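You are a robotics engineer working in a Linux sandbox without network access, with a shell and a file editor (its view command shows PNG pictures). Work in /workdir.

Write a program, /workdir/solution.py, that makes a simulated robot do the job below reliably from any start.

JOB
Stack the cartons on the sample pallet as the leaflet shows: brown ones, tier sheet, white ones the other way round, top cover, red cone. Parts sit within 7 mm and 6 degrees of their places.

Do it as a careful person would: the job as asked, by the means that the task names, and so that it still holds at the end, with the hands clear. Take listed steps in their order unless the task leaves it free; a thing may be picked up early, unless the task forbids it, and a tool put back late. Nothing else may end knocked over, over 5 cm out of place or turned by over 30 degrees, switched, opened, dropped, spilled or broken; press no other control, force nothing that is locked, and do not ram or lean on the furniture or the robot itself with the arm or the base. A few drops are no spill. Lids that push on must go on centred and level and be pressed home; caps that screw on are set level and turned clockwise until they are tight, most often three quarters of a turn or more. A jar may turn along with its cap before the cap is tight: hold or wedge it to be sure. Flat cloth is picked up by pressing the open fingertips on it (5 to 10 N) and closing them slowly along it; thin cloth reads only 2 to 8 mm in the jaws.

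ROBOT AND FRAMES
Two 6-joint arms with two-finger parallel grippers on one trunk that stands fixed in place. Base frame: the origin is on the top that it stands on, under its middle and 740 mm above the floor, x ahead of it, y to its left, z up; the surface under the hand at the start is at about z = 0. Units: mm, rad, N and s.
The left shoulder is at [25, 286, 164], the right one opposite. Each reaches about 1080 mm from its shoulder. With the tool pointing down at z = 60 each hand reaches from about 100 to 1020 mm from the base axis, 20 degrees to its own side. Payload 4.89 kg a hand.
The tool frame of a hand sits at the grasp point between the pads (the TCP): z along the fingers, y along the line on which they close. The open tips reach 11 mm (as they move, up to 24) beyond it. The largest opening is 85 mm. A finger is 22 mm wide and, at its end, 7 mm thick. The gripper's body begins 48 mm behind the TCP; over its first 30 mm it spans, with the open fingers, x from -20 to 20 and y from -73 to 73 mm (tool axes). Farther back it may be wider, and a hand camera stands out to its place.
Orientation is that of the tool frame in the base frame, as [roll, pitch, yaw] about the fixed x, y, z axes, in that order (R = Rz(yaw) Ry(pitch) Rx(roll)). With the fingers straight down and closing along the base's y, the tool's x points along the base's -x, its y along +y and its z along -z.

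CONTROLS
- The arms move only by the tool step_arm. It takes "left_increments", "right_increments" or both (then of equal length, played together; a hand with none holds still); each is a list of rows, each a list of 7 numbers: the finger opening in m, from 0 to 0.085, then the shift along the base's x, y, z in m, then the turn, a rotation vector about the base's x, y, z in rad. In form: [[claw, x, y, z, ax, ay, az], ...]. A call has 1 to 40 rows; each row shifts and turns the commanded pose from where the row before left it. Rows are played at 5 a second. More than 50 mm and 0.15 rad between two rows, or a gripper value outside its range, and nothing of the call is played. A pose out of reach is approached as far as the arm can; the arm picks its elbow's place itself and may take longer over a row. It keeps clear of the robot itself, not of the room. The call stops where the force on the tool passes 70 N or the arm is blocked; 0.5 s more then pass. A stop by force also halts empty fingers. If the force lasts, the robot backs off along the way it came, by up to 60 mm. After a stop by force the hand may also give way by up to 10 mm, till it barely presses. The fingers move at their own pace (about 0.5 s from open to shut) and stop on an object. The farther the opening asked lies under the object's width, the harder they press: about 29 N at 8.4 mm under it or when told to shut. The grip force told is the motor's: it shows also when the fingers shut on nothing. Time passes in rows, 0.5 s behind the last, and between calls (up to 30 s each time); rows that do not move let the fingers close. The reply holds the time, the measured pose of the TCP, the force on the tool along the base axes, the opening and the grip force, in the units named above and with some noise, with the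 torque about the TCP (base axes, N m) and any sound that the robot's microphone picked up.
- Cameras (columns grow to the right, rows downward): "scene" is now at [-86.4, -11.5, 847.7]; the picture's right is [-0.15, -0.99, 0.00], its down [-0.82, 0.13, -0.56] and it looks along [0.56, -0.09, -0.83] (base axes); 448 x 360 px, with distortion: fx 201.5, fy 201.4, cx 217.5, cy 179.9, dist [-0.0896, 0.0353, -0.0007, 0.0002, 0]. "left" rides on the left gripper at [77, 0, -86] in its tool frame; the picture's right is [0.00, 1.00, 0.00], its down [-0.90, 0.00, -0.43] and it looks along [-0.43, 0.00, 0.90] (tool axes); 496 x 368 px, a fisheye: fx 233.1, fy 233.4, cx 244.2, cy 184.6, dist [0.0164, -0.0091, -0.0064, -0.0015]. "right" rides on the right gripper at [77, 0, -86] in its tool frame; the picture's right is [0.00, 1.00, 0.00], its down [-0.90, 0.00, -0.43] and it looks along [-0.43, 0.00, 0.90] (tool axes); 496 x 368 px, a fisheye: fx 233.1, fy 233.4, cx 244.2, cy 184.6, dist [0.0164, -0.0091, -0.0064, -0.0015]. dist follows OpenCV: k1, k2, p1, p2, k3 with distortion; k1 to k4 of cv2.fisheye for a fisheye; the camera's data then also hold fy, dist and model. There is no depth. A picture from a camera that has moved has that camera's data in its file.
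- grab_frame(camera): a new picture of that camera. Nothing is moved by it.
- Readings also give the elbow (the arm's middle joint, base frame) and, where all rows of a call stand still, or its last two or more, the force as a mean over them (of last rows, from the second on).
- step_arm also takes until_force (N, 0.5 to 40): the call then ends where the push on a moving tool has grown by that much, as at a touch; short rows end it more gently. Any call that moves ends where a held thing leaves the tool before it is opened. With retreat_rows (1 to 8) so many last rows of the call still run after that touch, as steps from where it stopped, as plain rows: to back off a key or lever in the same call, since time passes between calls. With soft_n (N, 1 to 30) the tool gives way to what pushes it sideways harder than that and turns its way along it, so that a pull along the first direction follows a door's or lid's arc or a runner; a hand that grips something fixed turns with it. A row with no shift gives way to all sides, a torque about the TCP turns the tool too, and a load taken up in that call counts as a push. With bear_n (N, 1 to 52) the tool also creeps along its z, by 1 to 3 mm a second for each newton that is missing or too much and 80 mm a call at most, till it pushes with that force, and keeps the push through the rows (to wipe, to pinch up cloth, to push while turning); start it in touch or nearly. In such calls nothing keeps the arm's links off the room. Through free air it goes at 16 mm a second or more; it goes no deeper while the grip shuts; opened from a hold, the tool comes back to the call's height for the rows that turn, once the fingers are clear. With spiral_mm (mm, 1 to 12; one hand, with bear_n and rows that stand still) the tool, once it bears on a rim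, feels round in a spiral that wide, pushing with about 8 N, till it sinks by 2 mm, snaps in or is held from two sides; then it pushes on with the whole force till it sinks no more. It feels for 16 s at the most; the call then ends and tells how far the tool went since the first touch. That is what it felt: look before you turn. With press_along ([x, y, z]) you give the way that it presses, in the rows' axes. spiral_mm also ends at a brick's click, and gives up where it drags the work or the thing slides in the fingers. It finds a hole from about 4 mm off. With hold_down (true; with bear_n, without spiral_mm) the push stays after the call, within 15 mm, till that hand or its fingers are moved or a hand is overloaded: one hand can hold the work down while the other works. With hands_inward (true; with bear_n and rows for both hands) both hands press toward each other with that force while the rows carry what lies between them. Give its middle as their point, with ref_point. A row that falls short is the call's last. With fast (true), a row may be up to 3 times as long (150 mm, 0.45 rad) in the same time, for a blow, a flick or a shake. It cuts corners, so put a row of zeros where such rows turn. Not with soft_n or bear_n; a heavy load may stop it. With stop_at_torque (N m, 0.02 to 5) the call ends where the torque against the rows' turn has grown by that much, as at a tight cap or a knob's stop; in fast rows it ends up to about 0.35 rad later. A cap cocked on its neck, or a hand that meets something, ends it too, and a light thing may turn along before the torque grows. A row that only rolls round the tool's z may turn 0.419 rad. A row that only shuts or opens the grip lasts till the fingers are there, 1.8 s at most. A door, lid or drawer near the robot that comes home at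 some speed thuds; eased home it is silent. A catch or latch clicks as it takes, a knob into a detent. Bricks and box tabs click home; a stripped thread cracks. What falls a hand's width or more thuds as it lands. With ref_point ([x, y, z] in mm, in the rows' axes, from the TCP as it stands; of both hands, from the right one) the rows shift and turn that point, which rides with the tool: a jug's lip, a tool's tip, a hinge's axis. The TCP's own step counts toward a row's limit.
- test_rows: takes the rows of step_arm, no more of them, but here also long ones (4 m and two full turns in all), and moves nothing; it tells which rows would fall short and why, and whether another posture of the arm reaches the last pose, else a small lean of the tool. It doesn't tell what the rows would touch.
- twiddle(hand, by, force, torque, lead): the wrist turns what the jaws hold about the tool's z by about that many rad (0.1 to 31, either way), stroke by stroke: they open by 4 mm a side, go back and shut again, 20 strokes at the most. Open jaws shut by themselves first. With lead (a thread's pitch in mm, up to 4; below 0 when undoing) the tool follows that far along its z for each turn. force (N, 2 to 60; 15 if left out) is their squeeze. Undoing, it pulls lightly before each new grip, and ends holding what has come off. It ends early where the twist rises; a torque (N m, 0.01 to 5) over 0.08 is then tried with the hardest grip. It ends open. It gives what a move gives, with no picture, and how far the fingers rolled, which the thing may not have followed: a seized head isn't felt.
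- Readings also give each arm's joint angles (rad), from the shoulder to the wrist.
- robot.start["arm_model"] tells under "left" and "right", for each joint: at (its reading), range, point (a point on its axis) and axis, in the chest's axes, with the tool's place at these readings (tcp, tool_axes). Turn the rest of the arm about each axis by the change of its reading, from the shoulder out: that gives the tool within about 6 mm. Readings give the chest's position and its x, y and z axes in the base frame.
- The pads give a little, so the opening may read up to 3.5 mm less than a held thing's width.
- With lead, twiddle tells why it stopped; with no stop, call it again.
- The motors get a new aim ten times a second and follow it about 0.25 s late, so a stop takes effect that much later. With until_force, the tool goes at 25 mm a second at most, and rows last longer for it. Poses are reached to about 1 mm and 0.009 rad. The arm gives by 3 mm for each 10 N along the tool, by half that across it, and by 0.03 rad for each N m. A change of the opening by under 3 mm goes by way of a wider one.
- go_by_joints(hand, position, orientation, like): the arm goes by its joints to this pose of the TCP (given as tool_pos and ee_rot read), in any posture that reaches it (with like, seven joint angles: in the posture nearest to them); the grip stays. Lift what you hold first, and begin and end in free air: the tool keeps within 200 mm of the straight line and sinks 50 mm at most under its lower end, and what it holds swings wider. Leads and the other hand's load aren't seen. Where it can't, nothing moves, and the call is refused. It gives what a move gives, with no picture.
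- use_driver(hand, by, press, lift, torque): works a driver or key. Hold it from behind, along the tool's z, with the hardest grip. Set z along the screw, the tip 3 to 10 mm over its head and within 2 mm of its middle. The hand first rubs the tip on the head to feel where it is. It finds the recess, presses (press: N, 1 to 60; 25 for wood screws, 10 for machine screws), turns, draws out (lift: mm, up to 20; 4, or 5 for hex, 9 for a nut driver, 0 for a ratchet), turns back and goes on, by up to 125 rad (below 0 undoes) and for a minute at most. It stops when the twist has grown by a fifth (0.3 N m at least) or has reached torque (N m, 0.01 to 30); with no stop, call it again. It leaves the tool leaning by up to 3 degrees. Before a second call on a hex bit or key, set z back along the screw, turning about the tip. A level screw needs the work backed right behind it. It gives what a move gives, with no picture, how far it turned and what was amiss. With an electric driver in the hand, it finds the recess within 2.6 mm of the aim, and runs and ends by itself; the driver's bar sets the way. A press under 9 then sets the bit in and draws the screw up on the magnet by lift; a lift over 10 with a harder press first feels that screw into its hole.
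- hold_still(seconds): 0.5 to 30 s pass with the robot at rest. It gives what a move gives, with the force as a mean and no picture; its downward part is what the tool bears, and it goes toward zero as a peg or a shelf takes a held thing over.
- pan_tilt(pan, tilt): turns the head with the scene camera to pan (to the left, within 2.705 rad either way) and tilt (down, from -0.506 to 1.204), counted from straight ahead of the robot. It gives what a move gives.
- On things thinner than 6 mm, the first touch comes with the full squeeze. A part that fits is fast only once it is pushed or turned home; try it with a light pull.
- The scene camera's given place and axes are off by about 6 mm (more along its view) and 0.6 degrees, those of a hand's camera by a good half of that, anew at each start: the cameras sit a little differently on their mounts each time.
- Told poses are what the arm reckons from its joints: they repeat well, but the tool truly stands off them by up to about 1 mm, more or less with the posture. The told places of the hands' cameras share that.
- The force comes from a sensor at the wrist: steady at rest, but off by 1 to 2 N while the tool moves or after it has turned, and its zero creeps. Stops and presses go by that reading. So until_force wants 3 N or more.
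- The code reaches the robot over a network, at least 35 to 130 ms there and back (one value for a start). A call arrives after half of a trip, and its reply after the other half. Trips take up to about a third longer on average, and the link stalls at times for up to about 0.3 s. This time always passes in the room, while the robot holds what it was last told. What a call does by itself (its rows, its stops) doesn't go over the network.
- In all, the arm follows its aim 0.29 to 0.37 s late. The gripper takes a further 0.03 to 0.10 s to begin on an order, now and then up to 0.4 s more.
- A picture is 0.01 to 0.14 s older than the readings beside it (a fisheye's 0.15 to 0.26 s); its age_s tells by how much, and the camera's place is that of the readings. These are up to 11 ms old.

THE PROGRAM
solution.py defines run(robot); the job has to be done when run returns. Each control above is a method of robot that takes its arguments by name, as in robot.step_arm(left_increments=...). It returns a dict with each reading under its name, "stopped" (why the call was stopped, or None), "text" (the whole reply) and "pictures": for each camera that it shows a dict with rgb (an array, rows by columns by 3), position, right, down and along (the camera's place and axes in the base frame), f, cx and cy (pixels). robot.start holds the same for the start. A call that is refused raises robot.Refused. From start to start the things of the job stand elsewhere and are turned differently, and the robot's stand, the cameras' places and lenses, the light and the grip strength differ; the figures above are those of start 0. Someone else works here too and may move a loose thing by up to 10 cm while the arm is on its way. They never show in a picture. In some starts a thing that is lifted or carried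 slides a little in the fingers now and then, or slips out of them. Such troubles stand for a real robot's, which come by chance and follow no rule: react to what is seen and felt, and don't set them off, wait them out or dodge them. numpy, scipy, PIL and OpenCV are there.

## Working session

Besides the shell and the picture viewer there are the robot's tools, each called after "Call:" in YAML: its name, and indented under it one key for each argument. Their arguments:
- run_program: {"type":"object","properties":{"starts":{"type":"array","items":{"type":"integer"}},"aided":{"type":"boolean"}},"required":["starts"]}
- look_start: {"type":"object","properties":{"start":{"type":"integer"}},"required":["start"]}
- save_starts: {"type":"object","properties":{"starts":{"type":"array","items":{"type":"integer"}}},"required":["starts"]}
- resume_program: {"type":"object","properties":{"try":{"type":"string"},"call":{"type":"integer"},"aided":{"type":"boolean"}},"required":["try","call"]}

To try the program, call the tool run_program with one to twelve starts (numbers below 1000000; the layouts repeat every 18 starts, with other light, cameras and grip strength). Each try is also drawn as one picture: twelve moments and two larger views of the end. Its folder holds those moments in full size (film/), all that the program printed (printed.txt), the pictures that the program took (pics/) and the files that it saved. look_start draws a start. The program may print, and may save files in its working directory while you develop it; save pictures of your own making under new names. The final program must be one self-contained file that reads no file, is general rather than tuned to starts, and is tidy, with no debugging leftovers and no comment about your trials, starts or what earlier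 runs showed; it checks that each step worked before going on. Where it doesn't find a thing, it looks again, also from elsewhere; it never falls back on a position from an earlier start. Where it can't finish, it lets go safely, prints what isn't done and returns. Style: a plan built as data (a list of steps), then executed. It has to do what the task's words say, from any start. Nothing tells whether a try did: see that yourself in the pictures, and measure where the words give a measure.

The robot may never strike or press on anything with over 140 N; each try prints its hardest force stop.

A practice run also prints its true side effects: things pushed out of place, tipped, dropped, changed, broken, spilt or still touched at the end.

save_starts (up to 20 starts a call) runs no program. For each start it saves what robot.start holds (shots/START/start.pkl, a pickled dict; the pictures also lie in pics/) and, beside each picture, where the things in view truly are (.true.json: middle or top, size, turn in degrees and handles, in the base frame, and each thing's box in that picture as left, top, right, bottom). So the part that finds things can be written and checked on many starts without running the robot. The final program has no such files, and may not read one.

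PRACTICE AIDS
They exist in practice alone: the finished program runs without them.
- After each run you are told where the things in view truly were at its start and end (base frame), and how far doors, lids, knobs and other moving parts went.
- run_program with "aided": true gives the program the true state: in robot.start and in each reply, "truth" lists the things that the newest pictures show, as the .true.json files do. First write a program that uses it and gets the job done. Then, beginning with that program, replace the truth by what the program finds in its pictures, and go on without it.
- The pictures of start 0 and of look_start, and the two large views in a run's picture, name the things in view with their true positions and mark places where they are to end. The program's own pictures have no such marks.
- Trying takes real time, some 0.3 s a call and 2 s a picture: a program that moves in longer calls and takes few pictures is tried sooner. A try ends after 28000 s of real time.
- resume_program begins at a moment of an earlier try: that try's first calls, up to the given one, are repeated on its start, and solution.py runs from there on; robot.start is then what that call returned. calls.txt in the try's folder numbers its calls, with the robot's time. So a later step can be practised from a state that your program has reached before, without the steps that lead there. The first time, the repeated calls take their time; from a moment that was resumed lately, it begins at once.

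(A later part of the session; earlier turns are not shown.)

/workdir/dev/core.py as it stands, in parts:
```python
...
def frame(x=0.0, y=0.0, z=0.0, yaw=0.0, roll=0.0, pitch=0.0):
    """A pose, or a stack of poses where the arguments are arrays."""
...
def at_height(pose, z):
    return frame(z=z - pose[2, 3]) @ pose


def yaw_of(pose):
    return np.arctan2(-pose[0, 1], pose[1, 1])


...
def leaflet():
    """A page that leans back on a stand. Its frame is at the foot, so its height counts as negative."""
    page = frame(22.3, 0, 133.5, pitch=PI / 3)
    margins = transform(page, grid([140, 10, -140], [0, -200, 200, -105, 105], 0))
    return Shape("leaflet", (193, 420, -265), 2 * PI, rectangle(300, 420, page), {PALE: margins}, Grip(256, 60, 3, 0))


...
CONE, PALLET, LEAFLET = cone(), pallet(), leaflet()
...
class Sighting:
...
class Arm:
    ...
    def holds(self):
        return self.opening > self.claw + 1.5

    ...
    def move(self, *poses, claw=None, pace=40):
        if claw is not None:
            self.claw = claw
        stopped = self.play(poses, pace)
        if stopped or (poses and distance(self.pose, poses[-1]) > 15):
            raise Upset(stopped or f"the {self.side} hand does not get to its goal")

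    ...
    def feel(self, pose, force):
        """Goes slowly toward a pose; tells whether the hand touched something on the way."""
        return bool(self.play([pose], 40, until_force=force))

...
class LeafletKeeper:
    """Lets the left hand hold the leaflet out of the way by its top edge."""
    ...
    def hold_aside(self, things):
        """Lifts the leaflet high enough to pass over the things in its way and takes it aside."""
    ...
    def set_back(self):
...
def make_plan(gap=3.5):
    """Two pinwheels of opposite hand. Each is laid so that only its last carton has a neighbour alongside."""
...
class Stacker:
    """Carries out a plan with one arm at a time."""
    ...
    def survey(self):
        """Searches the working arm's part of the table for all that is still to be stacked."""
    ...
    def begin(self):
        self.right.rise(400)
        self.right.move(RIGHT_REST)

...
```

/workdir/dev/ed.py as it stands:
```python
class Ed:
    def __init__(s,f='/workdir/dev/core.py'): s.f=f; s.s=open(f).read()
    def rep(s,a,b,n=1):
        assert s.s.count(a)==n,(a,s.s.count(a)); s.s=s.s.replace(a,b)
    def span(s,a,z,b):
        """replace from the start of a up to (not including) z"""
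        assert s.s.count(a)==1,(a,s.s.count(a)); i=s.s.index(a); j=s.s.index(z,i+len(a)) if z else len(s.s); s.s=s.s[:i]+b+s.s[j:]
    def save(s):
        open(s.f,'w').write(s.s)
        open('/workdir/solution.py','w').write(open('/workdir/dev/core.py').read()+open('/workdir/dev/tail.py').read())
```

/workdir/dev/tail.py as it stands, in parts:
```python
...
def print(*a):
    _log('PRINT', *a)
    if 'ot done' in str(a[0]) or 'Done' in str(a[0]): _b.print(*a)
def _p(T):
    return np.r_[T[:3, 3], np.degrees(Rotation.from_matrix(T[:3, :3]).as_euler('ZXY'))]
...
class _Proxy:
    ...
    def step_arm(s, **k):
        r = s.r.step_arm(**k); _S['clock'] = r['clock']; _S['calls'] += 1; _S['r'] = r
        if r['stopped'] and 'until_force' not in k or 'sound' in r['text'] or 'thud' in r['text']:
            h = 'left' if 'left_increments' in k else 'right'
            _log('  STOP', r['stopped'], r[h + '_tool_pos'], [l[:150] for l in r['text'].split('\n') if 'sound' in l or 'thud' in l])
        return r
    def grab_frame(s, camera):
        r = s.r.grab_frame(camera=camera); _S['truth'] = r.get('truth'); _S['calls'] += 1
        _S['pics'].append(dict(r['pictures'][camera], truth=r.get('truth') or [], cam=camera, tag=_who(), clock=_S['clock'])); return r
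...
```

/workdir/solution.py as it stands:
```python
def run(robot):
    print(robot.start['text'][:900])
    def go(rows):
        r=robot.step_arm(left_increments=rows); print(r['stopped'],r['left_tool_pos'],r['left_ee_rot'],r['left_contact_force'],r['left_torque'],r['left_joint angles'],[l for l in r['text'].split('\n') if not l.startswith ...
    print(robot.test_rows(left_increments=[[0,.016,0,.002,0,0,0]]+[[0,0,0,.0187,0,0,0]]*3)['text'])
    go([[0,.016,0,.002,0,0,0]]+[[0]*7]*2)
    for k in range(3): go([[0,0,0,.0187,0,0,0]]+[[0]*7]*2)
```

View /workdir/runs/023_start81/film.png

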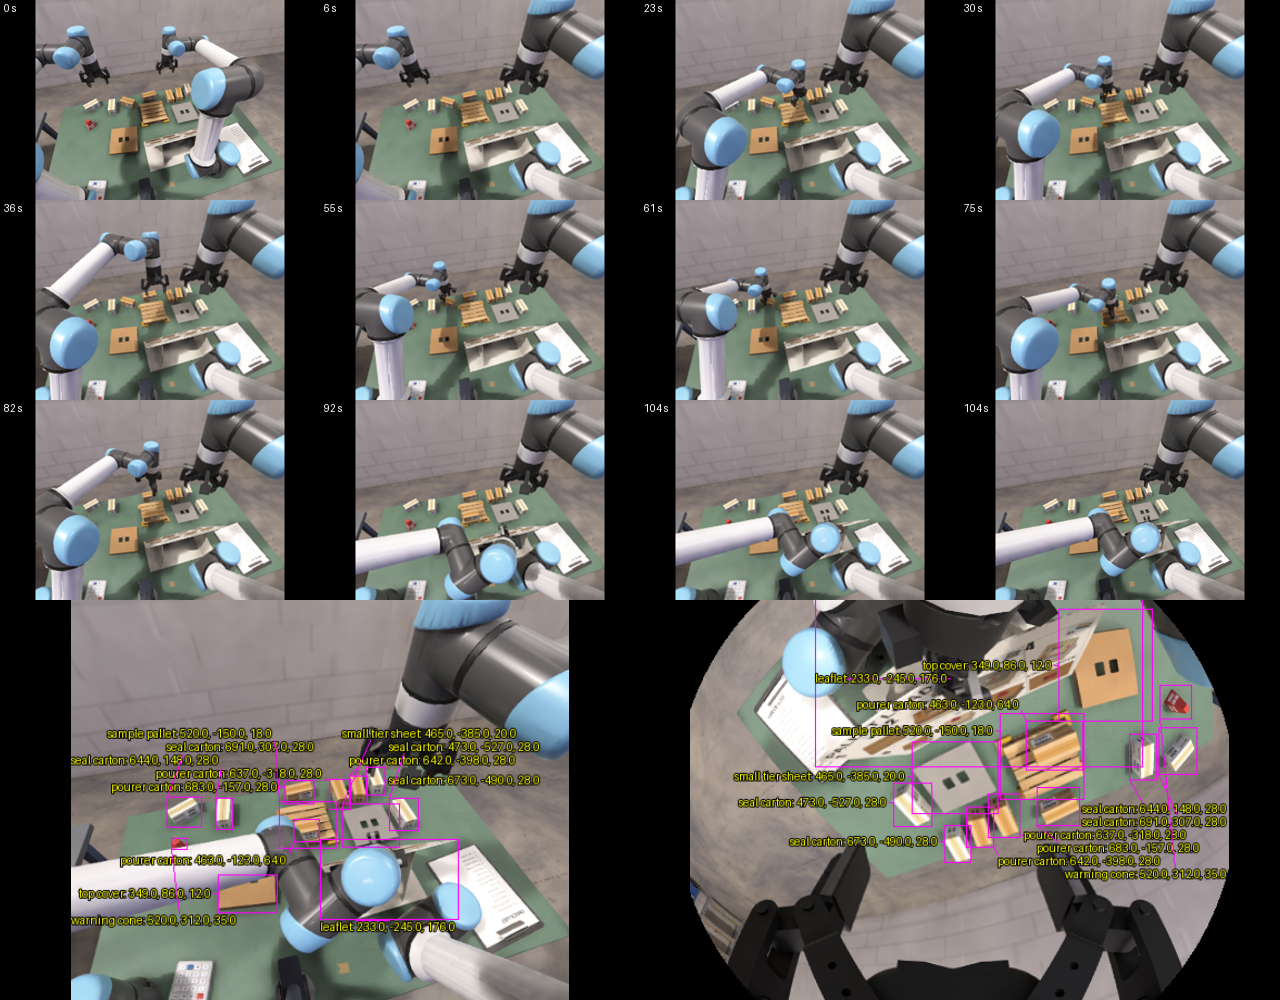

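```bash
cd /workdir; ls runs/023_start81 runs/023_start81/film; ls shots | head -40 | tr '\n' ' '; python - <<'E'
import json,glob
for s in range(18):
    L={}
    for f in glob.glob(f'shots/{s}/pics/*.true.json')+glob.glob(f'shots/{s+18}/pics/*.true.json'):
        d=json.load(open(f)); d=d if isinstance(d,list) else d.get('things',d)
        for t in d:
            if t['name']=='leaflet': L=t
    print(s,{k:L[k] for k in L if k in('centre','yaw','size')})
E
```

```text
runs/023_start81:
calls.txt
film
film.png
printed.txt
solution.py

runs/023_start81/film:
00_0s.png
01_6s.png
02_23s.png
03_30s.png
04_36s.png
05_55s.png
06_61s.png
07_75s.png
08_82s.png
09_92s.png
10_104s.png
11_104s.png
0 1 10 11 12 13 14 15 16 17 18 19 2 20 21 22 23 24 25 26 27 28 29 3 30 31 32 33 34 35 4 5 6 7 8 9 0 {'centre': [252.0, -318.0, 133.0], 'size': [420.0, 193.0, 265.0], 'yaw': 94.0}
1 {'centre': [228.0, -238.0, 133.0], 'size': [420.0, 193.0, 265.0], 'yaw': 88.0}
2 {'centre': [222.0, -122.0, 133.0], 'size': [420.0, 193.0, 265.0], 'yaw': 102.0}
3 {'centre': [243.0, -233.0, 133.0], 'size': [420.0, 193.0, 265.0], 'yaw': 89.0}
4 {'centre': [191.0, -35.0, 133.0], 'size': [420.0, 193.0, 265.0], 'yaw': 95.0}
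5 {'centre': [211.0, -92.0, 133.0], 'size': [420.0, 193.0, 265.0], 'yaw': 87.0}
6 {'centre': [247.0, -252.0, 133.0], 'size': [420.0, 193.0, 265.0], 'yaw': 86.0}
7 {'centre': [175.0, -81.0, 133.0], 'size': [420.0, 193.0, 265.0], 'yaw': 96.0}
8 {'centre': [205.0, -141.0, 133.0], 'size': [420.0, 193.0, 265.0], 'yaw': 98.0}
9 {}
10 {'centre': [256.0, -164.0, 133.0], 'size': [420.0, 193.0, 265.0], 'yaw': 88.0}
11 {'centre': [181.0, -96.0, 133.0], 'size': [420.0, 193.0, 265.0], 'yaw': 96.0}
12 {'centre': [191.0, -144.0, 133.0], 'size': [420.0, 193.0, 265.0], 'yaw': 89.0}
13 {'centre': [193.0, -82.0, 133.0], 'size': [420.0, 193.0, 265.0], 'yaw': 84.0}
14 {'centre': [199.0, -164.0, 133.0], 'size': [420.0, 193.0, 265.0], 'yaw': 91.0}
15 {'centre': [248.0, -91.0, 133.0], 'size': [420.0, 193.0, 265.0], 'yaw': 88.0}
16 {'centre': [195.0, -140.0, 133.0], 'size': [420.0, 193.0, 265.0], 'yaw': 88.0}
17 {'centre': [238.0, -53.0, 133.0], 'size': [420.0, 193.0, 265.0], 'yaw': 91.0}
```

```bash
cd /workdir; python - <<'E'
import sys; sys.path.insert(0,'/workdir/dev')
from ed import Ed
e=Ed()
e.rep('''    FORWARD = 16  # keeps the stand from catching on the base of the right arm

    def __init__(self, arm):
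        self.arm = arm
''','''    BERTH = 98  # from the axis of the other arm, whose base would catch the stand as it rises

    def __init__(self, arm, other):
        self.arm, self.other = arm, other
''')
e.rep('''    def grasp(self):
''','''    def drawn_out(self, pose):
        """The nearest pose from which the leaflet can be lifted straight up."""
        axis, half = (self.other.base - pose[:2, 3]) @ pose[:2, :2], np.divide(LEAFLET.size[:2], 2)
        gap = np.clip(axis, -half, half) - axis
        return pose @ frame(*gap * max(0, self.BERTH / max(norm(gap), 1) - 1))

    def grasp(self):
''')
e.rep('''        self.arm.move(*frame(self.FORWARD, 0, [2, self.lift]) @ self.arm.pose, pace=20)
''','''        self.arm.move(*frame(z=[3, self.lift]) @ self.drawn_out(self.pose) @ self.HANDLE, pace=12)
''')
e.rep('''                self.arm.move(frame(self.FORWARD, 0, self.lift) @ self.home @ self.HANDLE, pace=20)
                self.arm.feel(frame(self.FORWARD, 0, -2) @ self.home @ self.HANDLE, 6)
''','''                above, below = frame(z=[self.lift, -2]) @ self.drawn_out(self.home) @ self.HANDLE
                self.arm.move(above, pace=20)
                self.arm.feel(below, 6)
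                self.arm.feel(at_height(self.home @ self.HANDLE, self.arm.pose[2, 3] + 2), 6)
''')
e.rep("LeafletKeeper(self.left)","LeafletKeeper(self.left, self.right)")
e.save()
E
cat dev/core.py dev/tail.py > solution.py; cat >> solution.py <<'E'
# leaflet only
def _run(robot):
    s = Stacker(robot, make_plan()); s.begin(); s.survey()
    o = _Proxy.step_arm
    def rowwise(p, **k):
        if 'until_force' in k or not s.left.holds(): return o(p, **k)
        F = []
        for row in k['left_increments']:
            r = o(p, left_increments=[row]); F.append(norm(r['left_contact_force']))
            if r['stopped']: break
        _b.print('maxF %.0f' % max(F), end=' ')
        return r
    _Proxy.step_arm = rowwise
    s.leaflet.hold_aside(s.loose); s.leaflet.set_back(); _b.print(_p(s.leaflet.pose) - _p(s.leaflet.home))
E
```

```text
(no output)
```

Call:
run_program:
  starts: [81,91,90,68,84,78]
  aided: true

```text
start 81: the program ran to its end; ended at 143 s after 100 calls; force stops 0; side effects: none; picture: runs/024_start81/film.png
truly, at the start (base frame, mm): pourer carton middle [637.0, -318.0, 28.0], turned 178.0 degrees; pourer carton middle [683.0, -157.0, 28.0], turned -86.0 degrees; pourer carton middle [642.0, -398.0, 28.0], turned 169.0 degrees; pourer carton middle [657.0, 23.0, 28.0], turned 55.0 degrees; seal carton middle [644.0, 148.0, 28.0], turned -5.0 degrees; seal carton middle [673.0, -490.0, 28.0], turned 172.0 degrees; seal carton middle [691.0, 307.0, 28.0], turned -62.0 degrees; seal carton middle [473.0, -527.0, 28.0], turned 3.0 degrees; small tier sheet middle [465.0, -385.0, 20.0], turned 90.0 degrees; top cover middle [349.0, 86.0, 12.0], turned -97.0 degrees; warning cone middle [520.0, 312.0, 35.0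], turned -143.0 degrees; sample pallet middle [520.0, -150.0, 18.0], turned 90.0 degrees
truly, at the end (base frame, mm): pourer carton middle [637.0, -318.0, 28.0], turned 178.0 degrees; pourer carton middle [683.0, -157.0, 28.0], turned -86.0 degrees; pourer carton middle [642.0, -398.0, 28.0], turned 169.0 degrees; pourer carton middle [657.0, 23.0, 28.0], turned 55.0 degrees; seal carton middle [644.0, 148.0, 28.0], turned -5.0 degrees; seal carton middle [673.0, -490.0, 28.0], turned 172.0 degrees; seal carton middle [691.0, 307.0, 28.0], turned -62.0 degrees; seal carton middle [473.0, -527.0, 28.0], turned 3.0 degrees; small tier sheet middle [465.0, -385.0, 20.0], turned 90.0 degrees; top cover middle [349.0, 86.0, 12.0], turned -97.0 degrees; warning cone middle [520.0, 312.0, 35.0], turned -143.0 degrees; sample pallet middle [520.0, -150.0, 18.0], turned 90.0 degrees; leaflet middle [218.0, -244.0, 133.0], turned 92.0 degrees
maxF 4 maxF 1 maxF 19 maxF 3 maxF 3 maxF 3 [-0.5  3.9  0.   1.1  0.   0. ]

start 91: the program ran to its end; ended at 137 s after 97 calls; force stops 0; side effects: none; picture: runs/024_start91/film.png
truly, at the start (base frame, mm): pourer carton middle [667.0, -325.0, 28.0], turned 0.0 degrees; pourer carton middle [663.0, 9.0, 28.0], turned -175.0 degrees; pourer carton middle [636.0, -405.0, 28.0], turned -176.0 degrees; pourer carton middle [665.0, 96.0, 28.0], turned -173.0 degrees; seal carton middle [651.0, 184.0, 28.0], turned 177.0 degrees; seal carton middle [673.0, -137.0, 28.0], turned 95.0 degrees; seal carton middle [630.0, 358.0, 28.0], turned 124.0 degrees; seal carton middle [592.0, -565.0, 28.0], turned 170.0 degrees; small tier sheet middle [465.0, -385.0, 20.0], turned 90.0 degrees; top cover middle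 [385.0, 85.0, 12.0], turned 87.0 degrees; warning cone middle [475.0, 241.0, 35.0], turned -122.0 degrees; sample pallet middle [520.0, -150.0, 18.0], turned 90.0 degrees; leaflet middle [228.0, -238.0, 133.0], turned 88.0 degrees
truly, at the end (base frame, mm): pourer carton middle [667.0, -325.0, 28.0], turned 0.0 degrees; pourer carton middle [663.0, 9.0, 28.0], turned -175.0 degrees; pourer carton middle [636.0, -405.0, 28.0], turned -176.0 degrees; pourer carton middle [665.0, 96.0, 28.0], turned -173.0 degrees; seal carton middle [651.0, 184.0, 28.0], turned 177.0 degrees; seal carton middle [673.0, -137.0, 28.0], turned 95.0 degrees; seal carton middle [630.0, 358.0, 28.0], turned 124.0 degrees; seal carton middle [592.0, -565.0, 28.0], turned 170.0 degrees; small tier sheet middle [465.0, -385.0, 20.0], turned 90.0 degrees; top cover middle [385.0, 85.0, 12.0], turned 87.0 degrees; warning cone middle [475.0, 241.0, 35.0], turned -122.0 degrees; leaflet middle [227.0, -237.0, 133.0], turned 88.0 degrees; sample pallet middle [520.0, -150.0, 18.0], turned 90.0 degrees
maxF 4 maxF 2 maxF 9 maxF 3 maxF 2 maxF 3 [-1.   0.8  0.   0.5  0.   0. ]

start 90: the program ran to its end; ended at 153 s after 109 calls; force stops 0; side effects: none; picture: runs/024_start90/film.png
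truly, at the start (base frame, mm): pourer carton middle [681.0, -215.0, 28.0], turned -113.0 degrees; pourer carton middle [643.0, -36.0, 28.0], turned 169.0 degrees; pourer carton middle [632.0, -372.0, 28.0], turned -149.0 degrees; pourer carton middle [657.0, 75.0, 28.0], turned -177.0 degrees; seal carton middle [624.0, 147.0, 28.0], turned -1.0 degrees; seal carton middle [645.0, -499.0, 28.0], turned 44.0 degrees; seal carton middle [597.0, 301.0, 28.0], turned -150.0 degrees; seal carton middle [648.0, -663.0, 28.0], turned -131.0 degrees; small tier sheet middle [465.0, -435.0, 20.0], turned 90.0 degrees; top cover middle [392.0, 40.0, 12.0], turned 171.0 degrees; warning cone middle [350.0, 225.0, 35.0], turned -56.0 degrees; sample pallet middle [520.0, -200.0, 18.0], turned 90.0 degrees; leaflet middle [252.0, -318.0, 133.0], turned 94.0 degrees
truly, at the end (base frame, mm): pourer carton middle [681.0, -215.0, 28.0], turned -113.0 degrees; pourer carton middle [643.0, -36.0, 28.0], turned 169.0 degrees; pourer carton middle [632.0, -372.0, 28.0], turned -149.0 degrees; pourer carton middle [657.0, 75.0, 28.0], turned -177.0 degrees; seal carton middle [624.0, 147.0, 28.0], turned -1.0 degrees; seal carton middle [645.0, -499.0, 28.0], turned 44.0 degrees; seal carton middle [597.0, 301.0, 28.0], turned -150.0 degrees; seal carton middle [648.0, -663.0, 28.0], turned -131.0 degrees; small tier sheet middle [465.0, -435.0, 20.0], turned 90.0 degrees; top cover middle [392.0, 40.0, 12.0], turned 171.0 degrees; warning cone middle [350.0, 225.0, 35.0], turned -56.0 degrees; sample pallet middle [520.0, -200.0, 18.0], turned 90.0 degrees; leaflet middle [250.0, -318.0, 133.0], turned 94.0 degrees
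maxF 3 maxF 1 maxF 3 maxF 3 maxF 2 maxF 4 [-1.8 -0.1  0.   0.3  0.   0. ]

start 68: the program ran to its end; ended at 138 s after 87 calls; force stops 0; side effects: none; picture: runs/024_start68/film.png
truly, at the start (base frame, mm): pourer carton middle [637.0, -296.0, 28.0], turned -178.0 degrees; pourer carton middle [610.0, 29.0, 28.0], turned -94.0 degrees; pourer carton middle [628.0, -649.0, 28.0], turned 155.0 degrees; pourer carton middle [667.0, -153.0, 28.0], turned -93.0 degrees; seal carton middle [655.0, 137.0, 28.0], turned 170.0 degrees; seal carton middle [629.0, -419.0, 28.0], turned 136.0 degrees; seal carton middle [558.0, 322.0, 28.0], turned 3.0 degrees; seal carton middle [512.0, -595.0, 28.0], turned -91.0 degrees; small tier sheet middle [465.0, -385.0, 20.0], turned 90.0 degrees; top cover middle [454.0, 74.0, 12.0], turned -171.0 degrees; warning cone middle [664.0, 245.0, 35.0], turned 9.0 degrees; sample pallet middle [520.0, -150.0, 18.0], turned 90.0 degrees; leaflet middle [199.0, -164.0, 133.0], turned 91.0 degrees
truly, at the end (base frame, mm): pourer carton middle [637.0, -296.0, 28.0], turned -178.0 degrees; pourer carton middle [610.0, 29.0, 28.0], turned -94.0 degrees; pourer carton middle [628.0, -649.0, 28.0], turned 155.0 degrees; pourer carton middle [667.0, -153.0, 28.0], turned -93.0 degrees; seal carton middle [655.0, 137.0, 28.0], turned 170.0 degrees; seal carton middle [629.0, -419.0, 28.0], turned 136.0 degrees; seal carton middle [558.0, 322.0, 28.0], turned 3.0 degrees; seal carton middle [512.0, -595.0, 28.0], turned -91.0 degrees; small tier sheet middle [465.0, -385.0, 20.0], turned 90.0 degrees; top cover middle [454.0, 74.0, 12.0], turned -171.0 degrees; warning cone middle [664.0, 245.0, 35.0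], turned 9.0 degrees; sample pallet middle [520.0, -150.0, 18.0], turned 90.0 degrees; leaflet middle [198.0, -165.0, 133.0], turned 91.0 degrees
maxF 3 maxF 1 maxF 4 maxF 3 maxF 3 maxF 3 [-1.  -0.2  0.   0.2  0.   0. ]

start 84: the program ran to its end; ended at 125 s after 85 calls; force stops 0; side effects: none; picture: runs/024_start84/film.png
truly, at the start (base frame, mm): pourer carton middle [689.0, -231.0, 28.0], turned -170.0 degrees; pourer carton middle [677.0, -121.0, 28.0], turned 81.0 degrees; pourer carton middle [666.0, -361.0, 28.0], turned -92.0 degrees; pourer carton middle [669.0, 96.0, 28.0], turned 173.0 degrees; seal carton middle [644.0, 215.0, 28.0], turned -172.0 degrees; seal carton middle [643.0, -467.0, 28.0], turned 171.0 degrees; seal carton middle [678.0, -7.0, 28.0], turned -15.0 degrees; seal carton middle [473.0, -551.0, 28.0], turned 21.0 degrees; small tier sheet middle [465.0, -385.0, 20.0], turned 90.0 degrees; top cover middle [398.0, 262.0, 12.0], turned 41.0 degrees; warning cone middle [646.0, 318.0, 35.0], turned 10.0 degrees; leaflet middle [191.0, -144.0, 133.0], turned 89.0 degrees; sample pallet middle [520.0, -150.0, 18.0], turned 90.0 degrees
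truly, at the end (base frame, mm): pourer carton middle [689.0, -231.0, 28.0], turned -170.0 degrees; pourer carton middle [677.0, -121.0, 28.0], turned 81.0 degrees; pourer carton middle [666.0, -361.0, 28.0], turned -92.0 degrees; pourer carton middle [669.0, 96.0, 28.0], turned 173.0 degrees; seal carton middle [644.0, 215.0, 28.0], turned -172.0 degrees; seal carton middle [643.0, -467.0, 28.0], turned 171.0 degrees; seal carton middle [678.0, -7.0, 28.0], turned -15.0 degrees; seal carton middle [473.0, -551.0, 28.0], turned 21.0 degrees; small tier sheet middle [465.0, -385.0, 20.0], turned 90.0 degrees; top cover middle [398.0, 262.0, 12.0], turned 41.0 degrees; warning cone middle [646.0, 318.0, 35.0], turned 10.0 degrees; sample pallet middle [520.0, -150.0, 18.0], turned 90.0 degrees; leaflet middle [188.0, -144.0, 133.0], turned 89.0 degrees
maxF 3 maxF 1 maxF 3 maxF 3 maxF 3 maxF 3 [-2.8 -0.4  0.  -0.   0.   0. ]

start 78: the program ran to its end; ended at 138 s after 99 calls; force stops 0; side effects: none; picture: runs/024_start78/film.png
truly, at the start (base frame, mm): pourer carton middle [696.0, -129.0, 28.0], turned 0.0 degrees; pourer carton middle [663.0, 23.0, 28.0], turned 179.0 degrees; pourer carton middle [668.0, -325.0, 28.0], turned -164.0 degrees; pourer carton middle [678.0, 100.0, 28.0], turned -6.0 degrees; seal carton middle [656.0, 199.0, 28.0], turned 17.0 degrees; seal carton middle [517.0, -582.0, 28.0], turned 16.0 degrees; seal carton middle [652.0, 343.0, 28.0], turned -74.0 degrees; seal carton middle [654.0, -547.0, 28.0], turned 162.0 degrees; small tier sheet middle [465.0, -385.0, 20.0], turned 90.0 degrees; top cover middle [436.0, 130.0, 12.0], turned 133.0 degrees; warning cone middle [534.0, 342.0, 35.0], turned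 149.0 degrees; sample pallet middle [520.0, -150.0, 18.0], turned 90.0 degrees; leaflet middle [247.0, -252.0, 133.0], turned 86.0 degrees
truly, at the end (base frame, mm): pourer carton middle [696.0, -129.0, 28.0], turned 0.0 degrees; pourer carton middle [663.0, 23.0, 28.0], turned 179.0 degrees; pourer carton middle [668.0, -325.0, 28.0], turned -164.0 degrees; pourer carton middle [678.0, 100.0, 28.0], turned -6.0 degrees; seal carton middle [656.0, 199.0, 28.0], turned 17.0 degrees; seal carton middle [517.0, -582.0, 28.0], turned 16.0 degrees; seal carton middle [652.0, 343.0, 28.0], turned -74.0 degrees; seal carton middle [654.0, -547.0, 28.0], turned 162.0 degrees; small tier sheet middle [465.0, -385.0, 20.0], turned 90.0 degrees; top cover middle [436.0, 130.0, 12.0], turned 133.0 degrees; warning cone middle [534.0, 342.0, 35.0], turned 149.0 degrees; leaflet middle [245.0, -251.0, 133.0], turned 86.0 degrees; sample pallet middle [520.0, -150.0, 18.0], turned 90.0 degrees
maxF 4 maxF 1 maxF 8 maxF 3 maxF 2 maxF 3 [-1.9  0.6  0.   0.3  0.   0. ]
```

```bash
cd /workdir; cat > solution.py <<'E'
import numpy as np
def run(robot):
    def go(x,y,z):
        r=robot.step_arm(left_increments=[[0,x/1e3,y/1e3,z/1e3,0,0,0]]+[[0]*7]*2); print(np.round(r['left_tool_pos']),r['left_contact_force'],r['left_torque'])
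        return r
    go(0,0,3); go(16,0,0); go(17,0,0)
    for k in range(6):
        r=go(0,0,10)
        if np.linalg.norm(r['left_contact_force'])>12: break
    robot.grab_frame(camera='right'); robot.grab_frame(camera='left'); robot.grab_frame(camera='scene')
    r=robot.step_arm(right_increments=[[.085,0,0,.04,0,0,0]]+[[.085]+[0]*6]*2); print(r['left_contact_force'],r['right_contact_force'])
E
```

```text
(no output)
```

Call:
resume_program:
  try: "022_start81"
  call: 43
  aided: true

```text
start 81: the program ran to its end; ended at 110 s after 11 calls; force stops 0; side effects: load leaflet is still touched; picture: runs/025_start81/film.png
truly, at the start (base frame, mm): pourer carton middle [637.0, -318.0, 28.0], turned 178.0 degrees; pourer carton middle [683.0, -157.0, 28.0], turned -86.0 degrees; pourer carton middle [642.0, -398.0, 28.0], turned 169.0 degrees; pourer carton middle [657.0, 23.0, 28.0], turned 55.0 degrees; seal carton middle [644.0, 148.0, 28.0], turned -5.0 degrees; seal carton middle [673.0, -490.0, 28.0], turned 172.0 degrees; seal carton middle [691.0, 307.0, 28.0], turned -62.0 degrees; seal carton middle [473.0, -527.0, 28.0], turned 3.0 degrees; small tier sheet middle [465.0, -385.0, 20.0], turned 90.0 degrees; top cover middle [349.0, 86.0, 12.0], turned -97.0 degrees; warning cone middle [520.0, 312.0, 35.0], turned -143.0 degrees; sample pallet middle [520.0, -150.0, 18.0], turned 90.0 degrees
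truly, at the end (base frame, mm): pourer carton middle [637.0, -318.0, 28.0], turned 178.0 degrees; pourer carton middle [683.0, -157.0, 28.0], turned -86.0 degrees; pourer carton middle [642.0, -398.0, 28.0], turned 169.0 degrees; pourer carton middle [463.0, -123.0, 64.0], turned -90.0 degrees; seal carton middle [644.0, 148.0, 28.0], turned -5.0 degrees; seal carton middle [673.0, -490.0, 28.0], turned 172.0 degrees; seal carton middle [691.0, 307.0, 28.0], turned -62.0 degrees; seal carton middle [473.0, -527.0, 28.0], turned 3.0 degrees; small tier sheet middle [465.0, -385.0, 20.0], turned 90.0 degrees; top cover middle [349.0, 86.0, 12.0], turned -97.0 degrees; warning cone middle [520.0, 312.0, 35.0], turned -143.0 degrees; leaflet middle [252.0, -248.0, 168.0], turned 91.0 degrees; sample pallet middle [520.0, -150.0, 18.0], turned 90.0 degrees
[ 168. -250.  260.] [0.1, -0.3, -3.3] [-0.02, 0.13, 0.03]
[ 184. -250.  260.] [-0.1, -0.3, -3.0] [0.0, 0.11, 0.07]
[ 201. -250.  260.] [-1.2, -0.2, -0.9] [-0.02, -0.05, 0.07]
[ 201. -250.  270.] [-0.4, -0.5, -2.6] [0.04, 0.12, 0.05]
[ 201. -250.  280.] [-0.2, 0.5, -3.3] [-0.1, 0.08, -0.01]
[ 201. -250.  290.] [-0.1, -0.2, -3.4] [0.0, 0.11, 0.03]
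[ 201. -251.  294.] [-1.3, -6.0, -13.6] [0.3, 0.08, -0.01]
[-1.7, -5.8, -13.8] [0.0, 0.0, -0.5]
```

```bash
cd /workdir; cat > solution.py <<'E'
import numpy as np
def run(robot):
    def go(x,y,z):
        r=robot.step_arm(left_increments=[[0,x/1e3,y/1e3,z/1e3,0,0,0]]+[[0]*7]*2); print(np.round(r['left_tool_pos']),r['left_contact_force'],r['left_torque'])
        return r
    go(0,0,3); go(20,0,0); go(22,0,0); go(0,0,25)
    for k in range(4):
        r=go(0,0,8)
        if np.linalg.norm(r['left_contact_force'])>12: return
    for k in range(8):
        r=go(-5,0,0)
        if np.linalg.norm(r['left_contact_force'])>8: break
E
python - <<'E'
import cv2,glob,numpy as np
fs=sorted(glob.glob('/workdir/runs/025_start81/pics/*.png'))[-3:]; print(fs)
ims=[cv2.resize(cv2.imread(f),(744,552),interpolation=cv2.INTER_CUBIC) for f in fs[:2]]
cv2.imwrite('/workdir/dev/t.png',np.hstack(ims))
E
```

```text
['/workdir/runs/025_start81/pics/066_right.png', '/workdir/runs/025_start81/pics/067_left.png', '/workdir/runs/025_start81/pics/069_scene.png']
```

Call:
resume_program:
  try: "022_start81"
  call: 43
  aided: true

```text
start 81: the program ran to its end; ended at 120 s after 16 calls; force stops 0; side effects: load leaflet is still touched; picture: runs/026_start81/film.png
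truly, at the start (base frame, mm): pourer carton middle [637.0, -318.0, 28.0], turned 178.0 degrees; pourer carton middle [683.0, -157.0, 28.0], turned -86.0 degrees; pourer carton middle [642.0, -398.0, 28.0], turned 169.0 degrees; pourer carton middle [657.0, 23.0, 28.0], turned 55.0 degrees; seal carton middle [644.0, 148.0, 28.0], turned -5.0 degrees; seal carton middle [673.0, -490.0, 28.0], turned 172.0 degrees; seal carton middle [691.0, 307.0, 28.0], turned -62.0 degrees; seal carton middle [473.0, -527.0, 28.0], turned 3.0 degrees; small tier sheet middle [465.0, -385.0, 20.0], turned 90.0 degrees; top cover middle [349.0, 86.0, 12.0], turned -97.0 degrees; warning cone middle [520.0, 312.0, 35.0], turned -143.0 degrees; sample pallet middle [520.0, -150.0, 18.0], turned 90.0 degrees
truly, at the end (base frame, mm): pourer carton middle [637.0, -318.0, 28.0], turned 178.0 degrees; pourer carton middle [683.0, -157.0, 28.0], turned -86.0 degrees; pourer carton middle [642.0, -398.0, 28.0], turned 169.0 degrees; pourer carton middle [463.0, -123.0, 64.0], turned -90.0 degrees; seal carton middle [644.0, 148.0, 28.0], turned -5.0 degrees; seal carton middle [673.0, -490.0, 28.0], turned 172.0 degrees; seal carton middle [691.0, 307.0, 28.0], turned -62.0 degrees; seal carton middle [473.0, -527.0, 28.0], turned 3.0 degrees; small tier sheet middle [465.0, -385.0, 20.0], turned 90.0 degrees; top cover middle [349.0, 86.0, 12.0], turned -97.0 degrees; warning cone middle [520.0, 312.0, 35.0], turned -143.0 degrees; leaflet middle [233.0, -245.0, 198.0], turned 94.0 degrees
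[ 168. -250.  260.] [0.1, -0.3, -3.3] [-0.02, 0.13, 0.03]
[ 188. -250.  260.] [-0.1, -0.1, -3.1] [-0.03, 0.1, 0.05]
[ 210. -250.  260.] [-0.5, -0.1, -3.4] [-0.05, 0.05, 0.04]
[ 210. -250.  285.] [-0.4, -0.5, -2.6] [0.04, 0.12, 0.05]
[ 210. -250.  293.] [-0.3, 0.5, -3.4] [-0.1, 0.07, -0.01]
[ 210. -250.  301.] [-0.3, -0.3, -3.2] [0.01, 0.09, 0.05]
[ 210. -250.  309.] [0.3, -0.1, -3.0] [-0.02, 0.15, -0.01]
[ 210. -250.  317.] [-0.2, 0.3, -3.5] [-0.09, 0.05, 0.01]
[ 205. -250.  317.] [0.2, -0.3, -3.3] [-0.01, 0.14, 0.01]
[ 200. -250.  317.] [1.2, -0.5, -2.8] [0.06, 0.03, 0.14]
[ 195. -249.  317.] [2.1, 0.2, -2.4] [-0.01, -0.2, 0.27]
[ 191. -250.  317.] [2.5, 1.6, -1.9] [0.0, -0.48, 0.38]
[ 186. -249.  317.] [4.1, 1.3, -2.1] [0.03, -0.71, 0.57]
[ 182. -249.  318.] [5.1, 1.5, -1.3] [0.07, -0.88, 0.74]
[ 178. -249.  318.] [5.1, 1.4, -2.1] [0.02, -1.25, 0.95]
[ 172. -249.  318.] [5.6, 1.4, -1.3] [0.12, -1.25, 0.99]
```

View /workdir/dev/t.png

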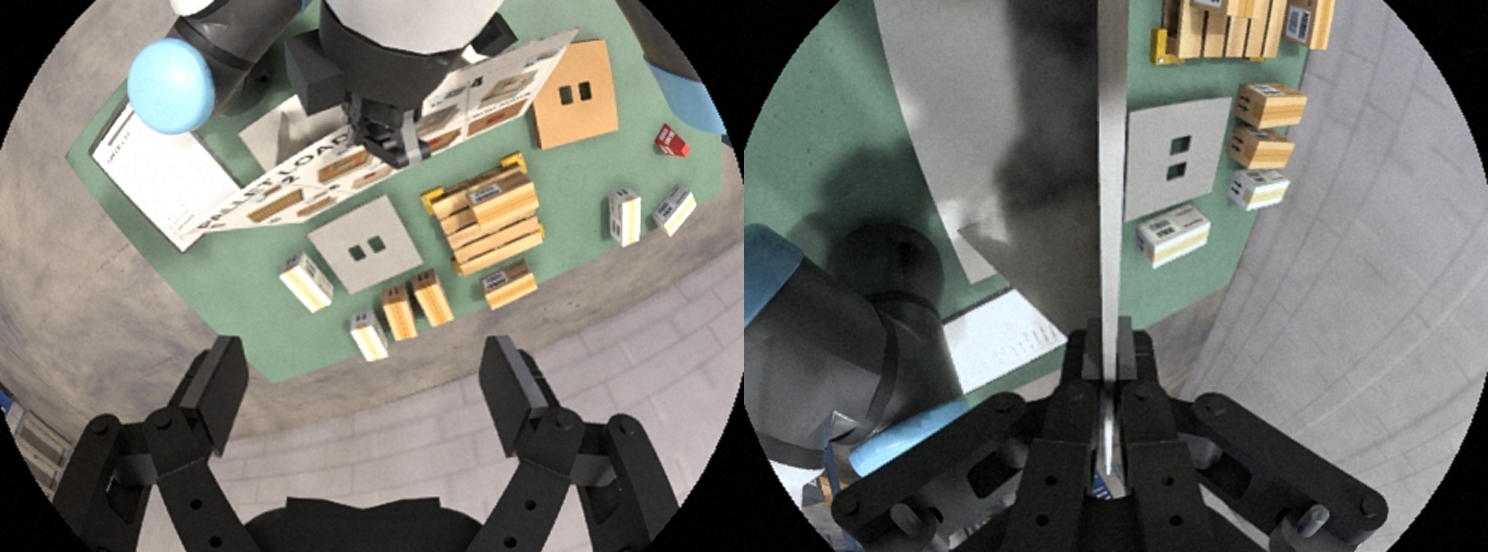

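```bash
cd /workdir; python - <<'E'
import sys; sys.path.insert(0,'/workdir/dev')
from ed import Ed
e=Ed()
e.rep("BERTH = 98 ","BERTH = 112 ")
e.rep('''    def grasp(self):
''','''    def route(self, start, end):
        ends = [[*pose[:2, 3], 0, yaw_of(pose)] for pose in (start, end)]
        return np.array([self.drawn_out(frame(*place)) for place in np.linspace(*ends, 10)])

    def carry(self, goal):
        route = self.route(self.arm.pose @ inv(self.HANDLE), goal)
        self.arm.move(*frame(z=self.lift) @ route @ self.HANDLE, pace=20)

    def grasp(self):
''')
e.span("        way = Sighting(LEAFLET,","        for thing in things:","        way = Sighting(LEAFLET, self.route(self.pose, self.ASIDE))\n")
e.rep('''        self.pose = frame(z=self.lift) @ self.ASIDE
        self.arm.move(self.pose @ self.HANDLE, pace=20)
''','''        self.carry(self.ASIDE)
        self.pose = frame(z=self.lift) @ self.ASIDE
''')
e.span("                above, below = frame(z=[self.lift","                self.arm.feel(at_height(self.home",'''                self.carry(self.home)
                self.arm.feel(frame(z=-2) @ self.drawn_out(self.home) @ self.HANDLE, 6)
''')
e.save()
E
cat > dev/leafonly.py <<'E'
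# leaflet only
def _run(robot):
    s = Stacker(robot, make_plan()); s.begin(); s.survey()
    o = _Proxy.step_arm
    def rowwise(p, **k):
        if 'until_force' in k or s.left.opening > 5: return o(p, **k)
        F = []
        for row in k['left_increments']:
            r = o(p, left_increments=[row]); F.append([norm(r['left_contact_force']), norm(r['left_torque'])])
            if r['stopped']: break
        _b.print('max', np.max(F, 0), end=' ')
        return r
    _Proxy.step_arm = rowwise
    s.leaflet.hold_aside(s.loose); s.leaflet.set_back(); _b.print(_p(s.leaflet.pose) - _p(s.leaflet.home))
E
cat dev/core.py dev/tail.py dev/leafonly.py > solution.py
```

```text
(no output)
```

Call:
run_program:
  starts: [81,91,90,68]
  aided: true

```text
start 81: the program ran to its end; ended at 135 s after 87 calls; force stops 0; side effects: none; picture: runs/027_start81/film.png
truly, at the start (base frame, mm): pourer carton middle [637.0, -318.0, 28.0], turned 178.0 degrees; pourer carton middle [683.0, -157.0, 28.0], turned -86.0 degrees; pourer carton middle [642.0, -398.0, 28.0], turned 169.0 degrees; pourer carton middle [657.0, 23.0, 28.0], turned 55.0 degrees; seal carton middle [644.0, 148.0, 28.0], turned -5.0 degrees; seal carton middle [673.0, -490.0, 28.0], turned 172.0 degrees; seal carton middle [691.0, 307.0, 28.0], turned -62.0 degrees; seal carton middle [473.0, -527.0, 28.0], turned 3.0 degrees; small tier sheet middle [465.0, -385.0, 20.0], turned 90.0 degrees; top cover middle [349.0, 86.0, 12.0], turned -97.0 degrees; warning cone middle [520.0, 312.0, 35.0], turned -143.0 degrees; sample pallet middle [520.0, -150.0, 18.0], turned 90.0 degrees
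truly, at the end (base frame, mm): pourer carton middle [637.0, -318.0, 28.0], turned 178.0 degrees; pourer carton middle [683.0, -157.0, 28.0], turned -86.0 degrees; pourer carton middle [642.0, -398.0, 28.0], turned 169.0 degrees; pourer carton middle [657.0, 23.0, 28.0], turned 55.0 degrees; seal carton middle [644.0, 148.0, 28.0], turned -5.0 degrees; seal carton middle [673.0, -490.0, 28.0], turned 172.0 degrees; seal carton middle [691.0, 307.0, 28.0], turned -62.0 degrees; seal carton middle [473.0, -527.0, 28.0], turned 3.0 degrees; small tier sheet middle [465.0, -385.0, 20.0], turned 90.0 degrees; top cover middle [349.0, 86.0, 12.0], turned -97.0 degrees; warning cone middle [520.0, 312.0, 35.0], turned -143.0 degrees; sample pallet middle [520.0, -150.0, 18.0], turned 90.0 degrees; leaflet middle [219.0, -248.0, 133.0], turned 91.0 degrees
max [3.  0.3] max [2.9 0.3] max [2.9 0.1] max [3.  0.2] max [0.9 0.1] [-0.  -0.2  0.   0.3  0.   0. ]

start 91: the program ran to its end; ended at 131 s after 86 calls; force stops 0; side effects: none; picture: runs/027_start91/film.png
truly, at the start (base frame, mm): pourer carton middle [667.0, -325.0, 28.0], turned 0.0 degrees; pourer carton middle [663.0, 9.0, 28.0], turned -175.0 degrees; pourer carton middle [636.0, -405.0, 28.0], turned -176.0 degrees; pourer carton middle [665.0, 96.0, 28.0], turned -173.0 degrees; seal carton middle [651.0, 184.0, 28.0], turned 177.0 degrees; seal carton middle [673.0, -137.0, 28.0], turned 95.0 degrees; seal carton middle [630.0, 358.0, 28.0], turned 124.0 degrees; seal carton middle [592.0, -565.0, 28.0], turned 170.0 degrees; small tier sheet middle [465.0, -385.0, 20.0], turned 90.0 degrees; top cover middle [385.0, 85.0, 12.0], turned 87.0 degrees; warning cone middle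 [475.0, 241.0, 35.0], turned -122.0 degrees; sample pallet middle [520.0, -150.0, 18.0], turned 90.0 degrees; leaflet middle [228.0, -238.0, 133.0], turned 88.0 degrees
truly, at the end (base frame, mm): pourer carton middle [667.0, -325.0, 28.0], turned 0.0 degrees; pourer carton middle [663.0, 9.0, 28.0], turned -175.0 degrees; pourer carton middle [636.0, -405.0, 28.0], turned -176.0 degrees; pourer carton middle [665.0, 96.0, 28.0], turned -173.0 degrees; seal carton middle [651.0, 184.0, 28.0], turned 177.0 degrees; seal carton middle [673.0, -137.0, 28.0], turned 95.0 degrees; seal carton middle [630.0, 358.0, 28.0], turned 124.0 degrees; seal carton middle [592.0, -565.0, 28.0], turned 170.0 degrees; small tier sheet middle [465.0, -385.0, 20.0], turned 90.0 degrees; top cover middle [385.0, 85.0, 12.0], turned 87.0 degrees; warning cone middle [475.0, 241.0, 35.0], turned -122.0 degrees; leaflet middle [228.0, -238.0, 133.0], turned 88.0 degrees; sample pallet middle [520.0, -150.0, 18.0], turned 90.0 degrees
max [3.6 0.2] max [3.4 0.3] max [2.8 0.2] max [3.5 0.2] max [0.5 0.1] [-0.9  0.1  0.   0.2  0.   0. ]

start 90: the program ran to its end; ended at 132 s after 84 calls; force stops 0; side effects: none; picture: runs/027_start90/film.png
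truly, at the start (base frame, mm): pourer carton middle [681.0, -215.0, 28.0], turned -113.0 degrees; pourer carton middle [643.0, -36.0, 28.0], turned 169.0 degrees; pourer carton middle [632.0, -372.0, 28.0], turned -149.0 degrees; pourer carton middle [657.0, 75.0, 28.0], turned -177.0 degrees; seal carton middle [624.0, 147.0, 28.0], turned -1.0 degrees; seal carton middle [645.0, -499.0, 28.0], turned 44.0 degrees; seal carton middle [597.0, 301.0, 28.0], turned -150.0 degrees; seal carton middle [648.0, -663.0, 28.0], turned -131.0 degrees; small tier sheet middle [465.0, -435.0, 20.0], turned 90.0 degrees; top cover middle [392.0, 40.0, 12.0], turned 171.0 degrees; warning cone middle [350.0, 225.0, 35.0], turned -56.0 degrees; sample pallet middle [520.0, -200.0, 18.0], turned 90.0 degrees; leaflet middle [252.0, -318.0, 133.0], turned 94.0 degrees
truly, at the end (base frame, mm): pourer carton middle [681.0, -215.0, 28.0], turned -113.0 degrees; pourer carton middle [643.0, -36.0, 28.0], turned 169.0 degrees; pourer carton middle [632.0, -372.0, 28.0], turned -149.0 degrees; pourer carton middle [657.0, 75.0, 28.0], turned -177.0 degrees; seal carton middle [624.0, 147.0, 28.0], turned -1.0 degrees; seal carton middle [645.0, -499.0, 28.0], turned 44.0 degrees; seal carton middle [597.0, 301.0, 28.0], turned -150.0 degrees; seal carton middle [648.0, -663.0, 28.0], turned -131.0 degrees; small tier sheet middle [465.0, -435.0, 20.0], turned 90.0 degrees; top cover middle [392.0, 40.0, 12.0], turned 171.0 degrees; warning cone middle [350.0, 225.0, 35.0], turned -56.0 degrees; sample pallet middle [520.0, -200.0, 18.0], turned 90.0 degrees; leaflet middle [252.0, -317.0, 133.0], turned 93.0 degrees
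max [3.1 0.2] max [2.9 0.2] max [2.2 0.2] max [3.  0.2] max [0.5 0.1] [ 0.4  1.4  0.  -0.1  0.   0. ]

start 68: the program ran to its end; ended at 132 s after 74 calls; force stops 0; side effects: none; picture: runs/027_start68/film.png
truly, at the start (base frame, mm): pourer carton middle [637.0, -296.0, 28.0], turned -178.0 degrees; pourer carton middle [610.0, 29.0, 28.0], turned -94.0 degrees; pourer carton middle [628.0, -649.0, 28.0], turned 155.0 degrees; pourer carton middle [667.0, -153.0, 28.0], turned -93.0 degrees; seal carton middle [655.0, 137.0, 28.0], turned 170.0 degrees; seal carton middle [629.0, -419.0, 28.0], turned 136.0 degrees; seal carton middle [558.0, 322.0, 28.0], turned 3.0 degrees; seal carton middle [512.0, -595.0, 28.0], turned -91.0 degrees; small tier sheet middle [465.0, -385.0, 20.0], turned 90.0 degrees; top cover middle [454.0, 74.0, 12.0], turned -171.0 degrees; warning cone middle [664.0, 245.0, 35.0], turned 9.0 degrees; sample pallet middle [520.0, -150.0, 18.0], turned 90.0 degrees; leaflet middle [199.0, -164.0, 133.0], turned 91.0 degrees
truly, at the end (base frame, mm): pourer carton middle [637.0, -296.0, 28.0], turned -178.0 degrees; pourer carton middle [610.0, 29.0, 28.0], turned -94.0 degrees; pourer carton middle [628.0, -649.0, 28.0], turned 155.0 degrees; pourer carton middle [667.0, -153.0, 28.0], turned -93.0 degrees; seal carton middle [655.0, 137.0, 28.0], turned 170.0 degrees; seal carton middle [629.0, -419.0, 28.0], turned 136.0 degrees; seal carton middle [558.0, 322.0, 28.0], turned 3.0 degrees; seal carton middle [512.0, -595.0, 28.0], turned -91.0 degrees; small tier sheet middle [465.0, -385.0, 20.0], turned 90.0 degrees; top cover middle [454.0, 74.0, 12.0], turned -171.0 degrees; warning cone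 middle [664.0, 245.0, 35.0], turned 9.0 degrees; sample pallet middle [520.0, -150.0, 18.0], turned 90.0 degrees; leaflet middle [199.0, -164.0, 133.0], turned 91.0 degrees
max [3.5 0.2] max [3.1 0.2] max [2.8 0.2] max [3.  0.2] max [0.4 0.1] [-0.1  0.2  0.   0.3  0.   0. ]
```

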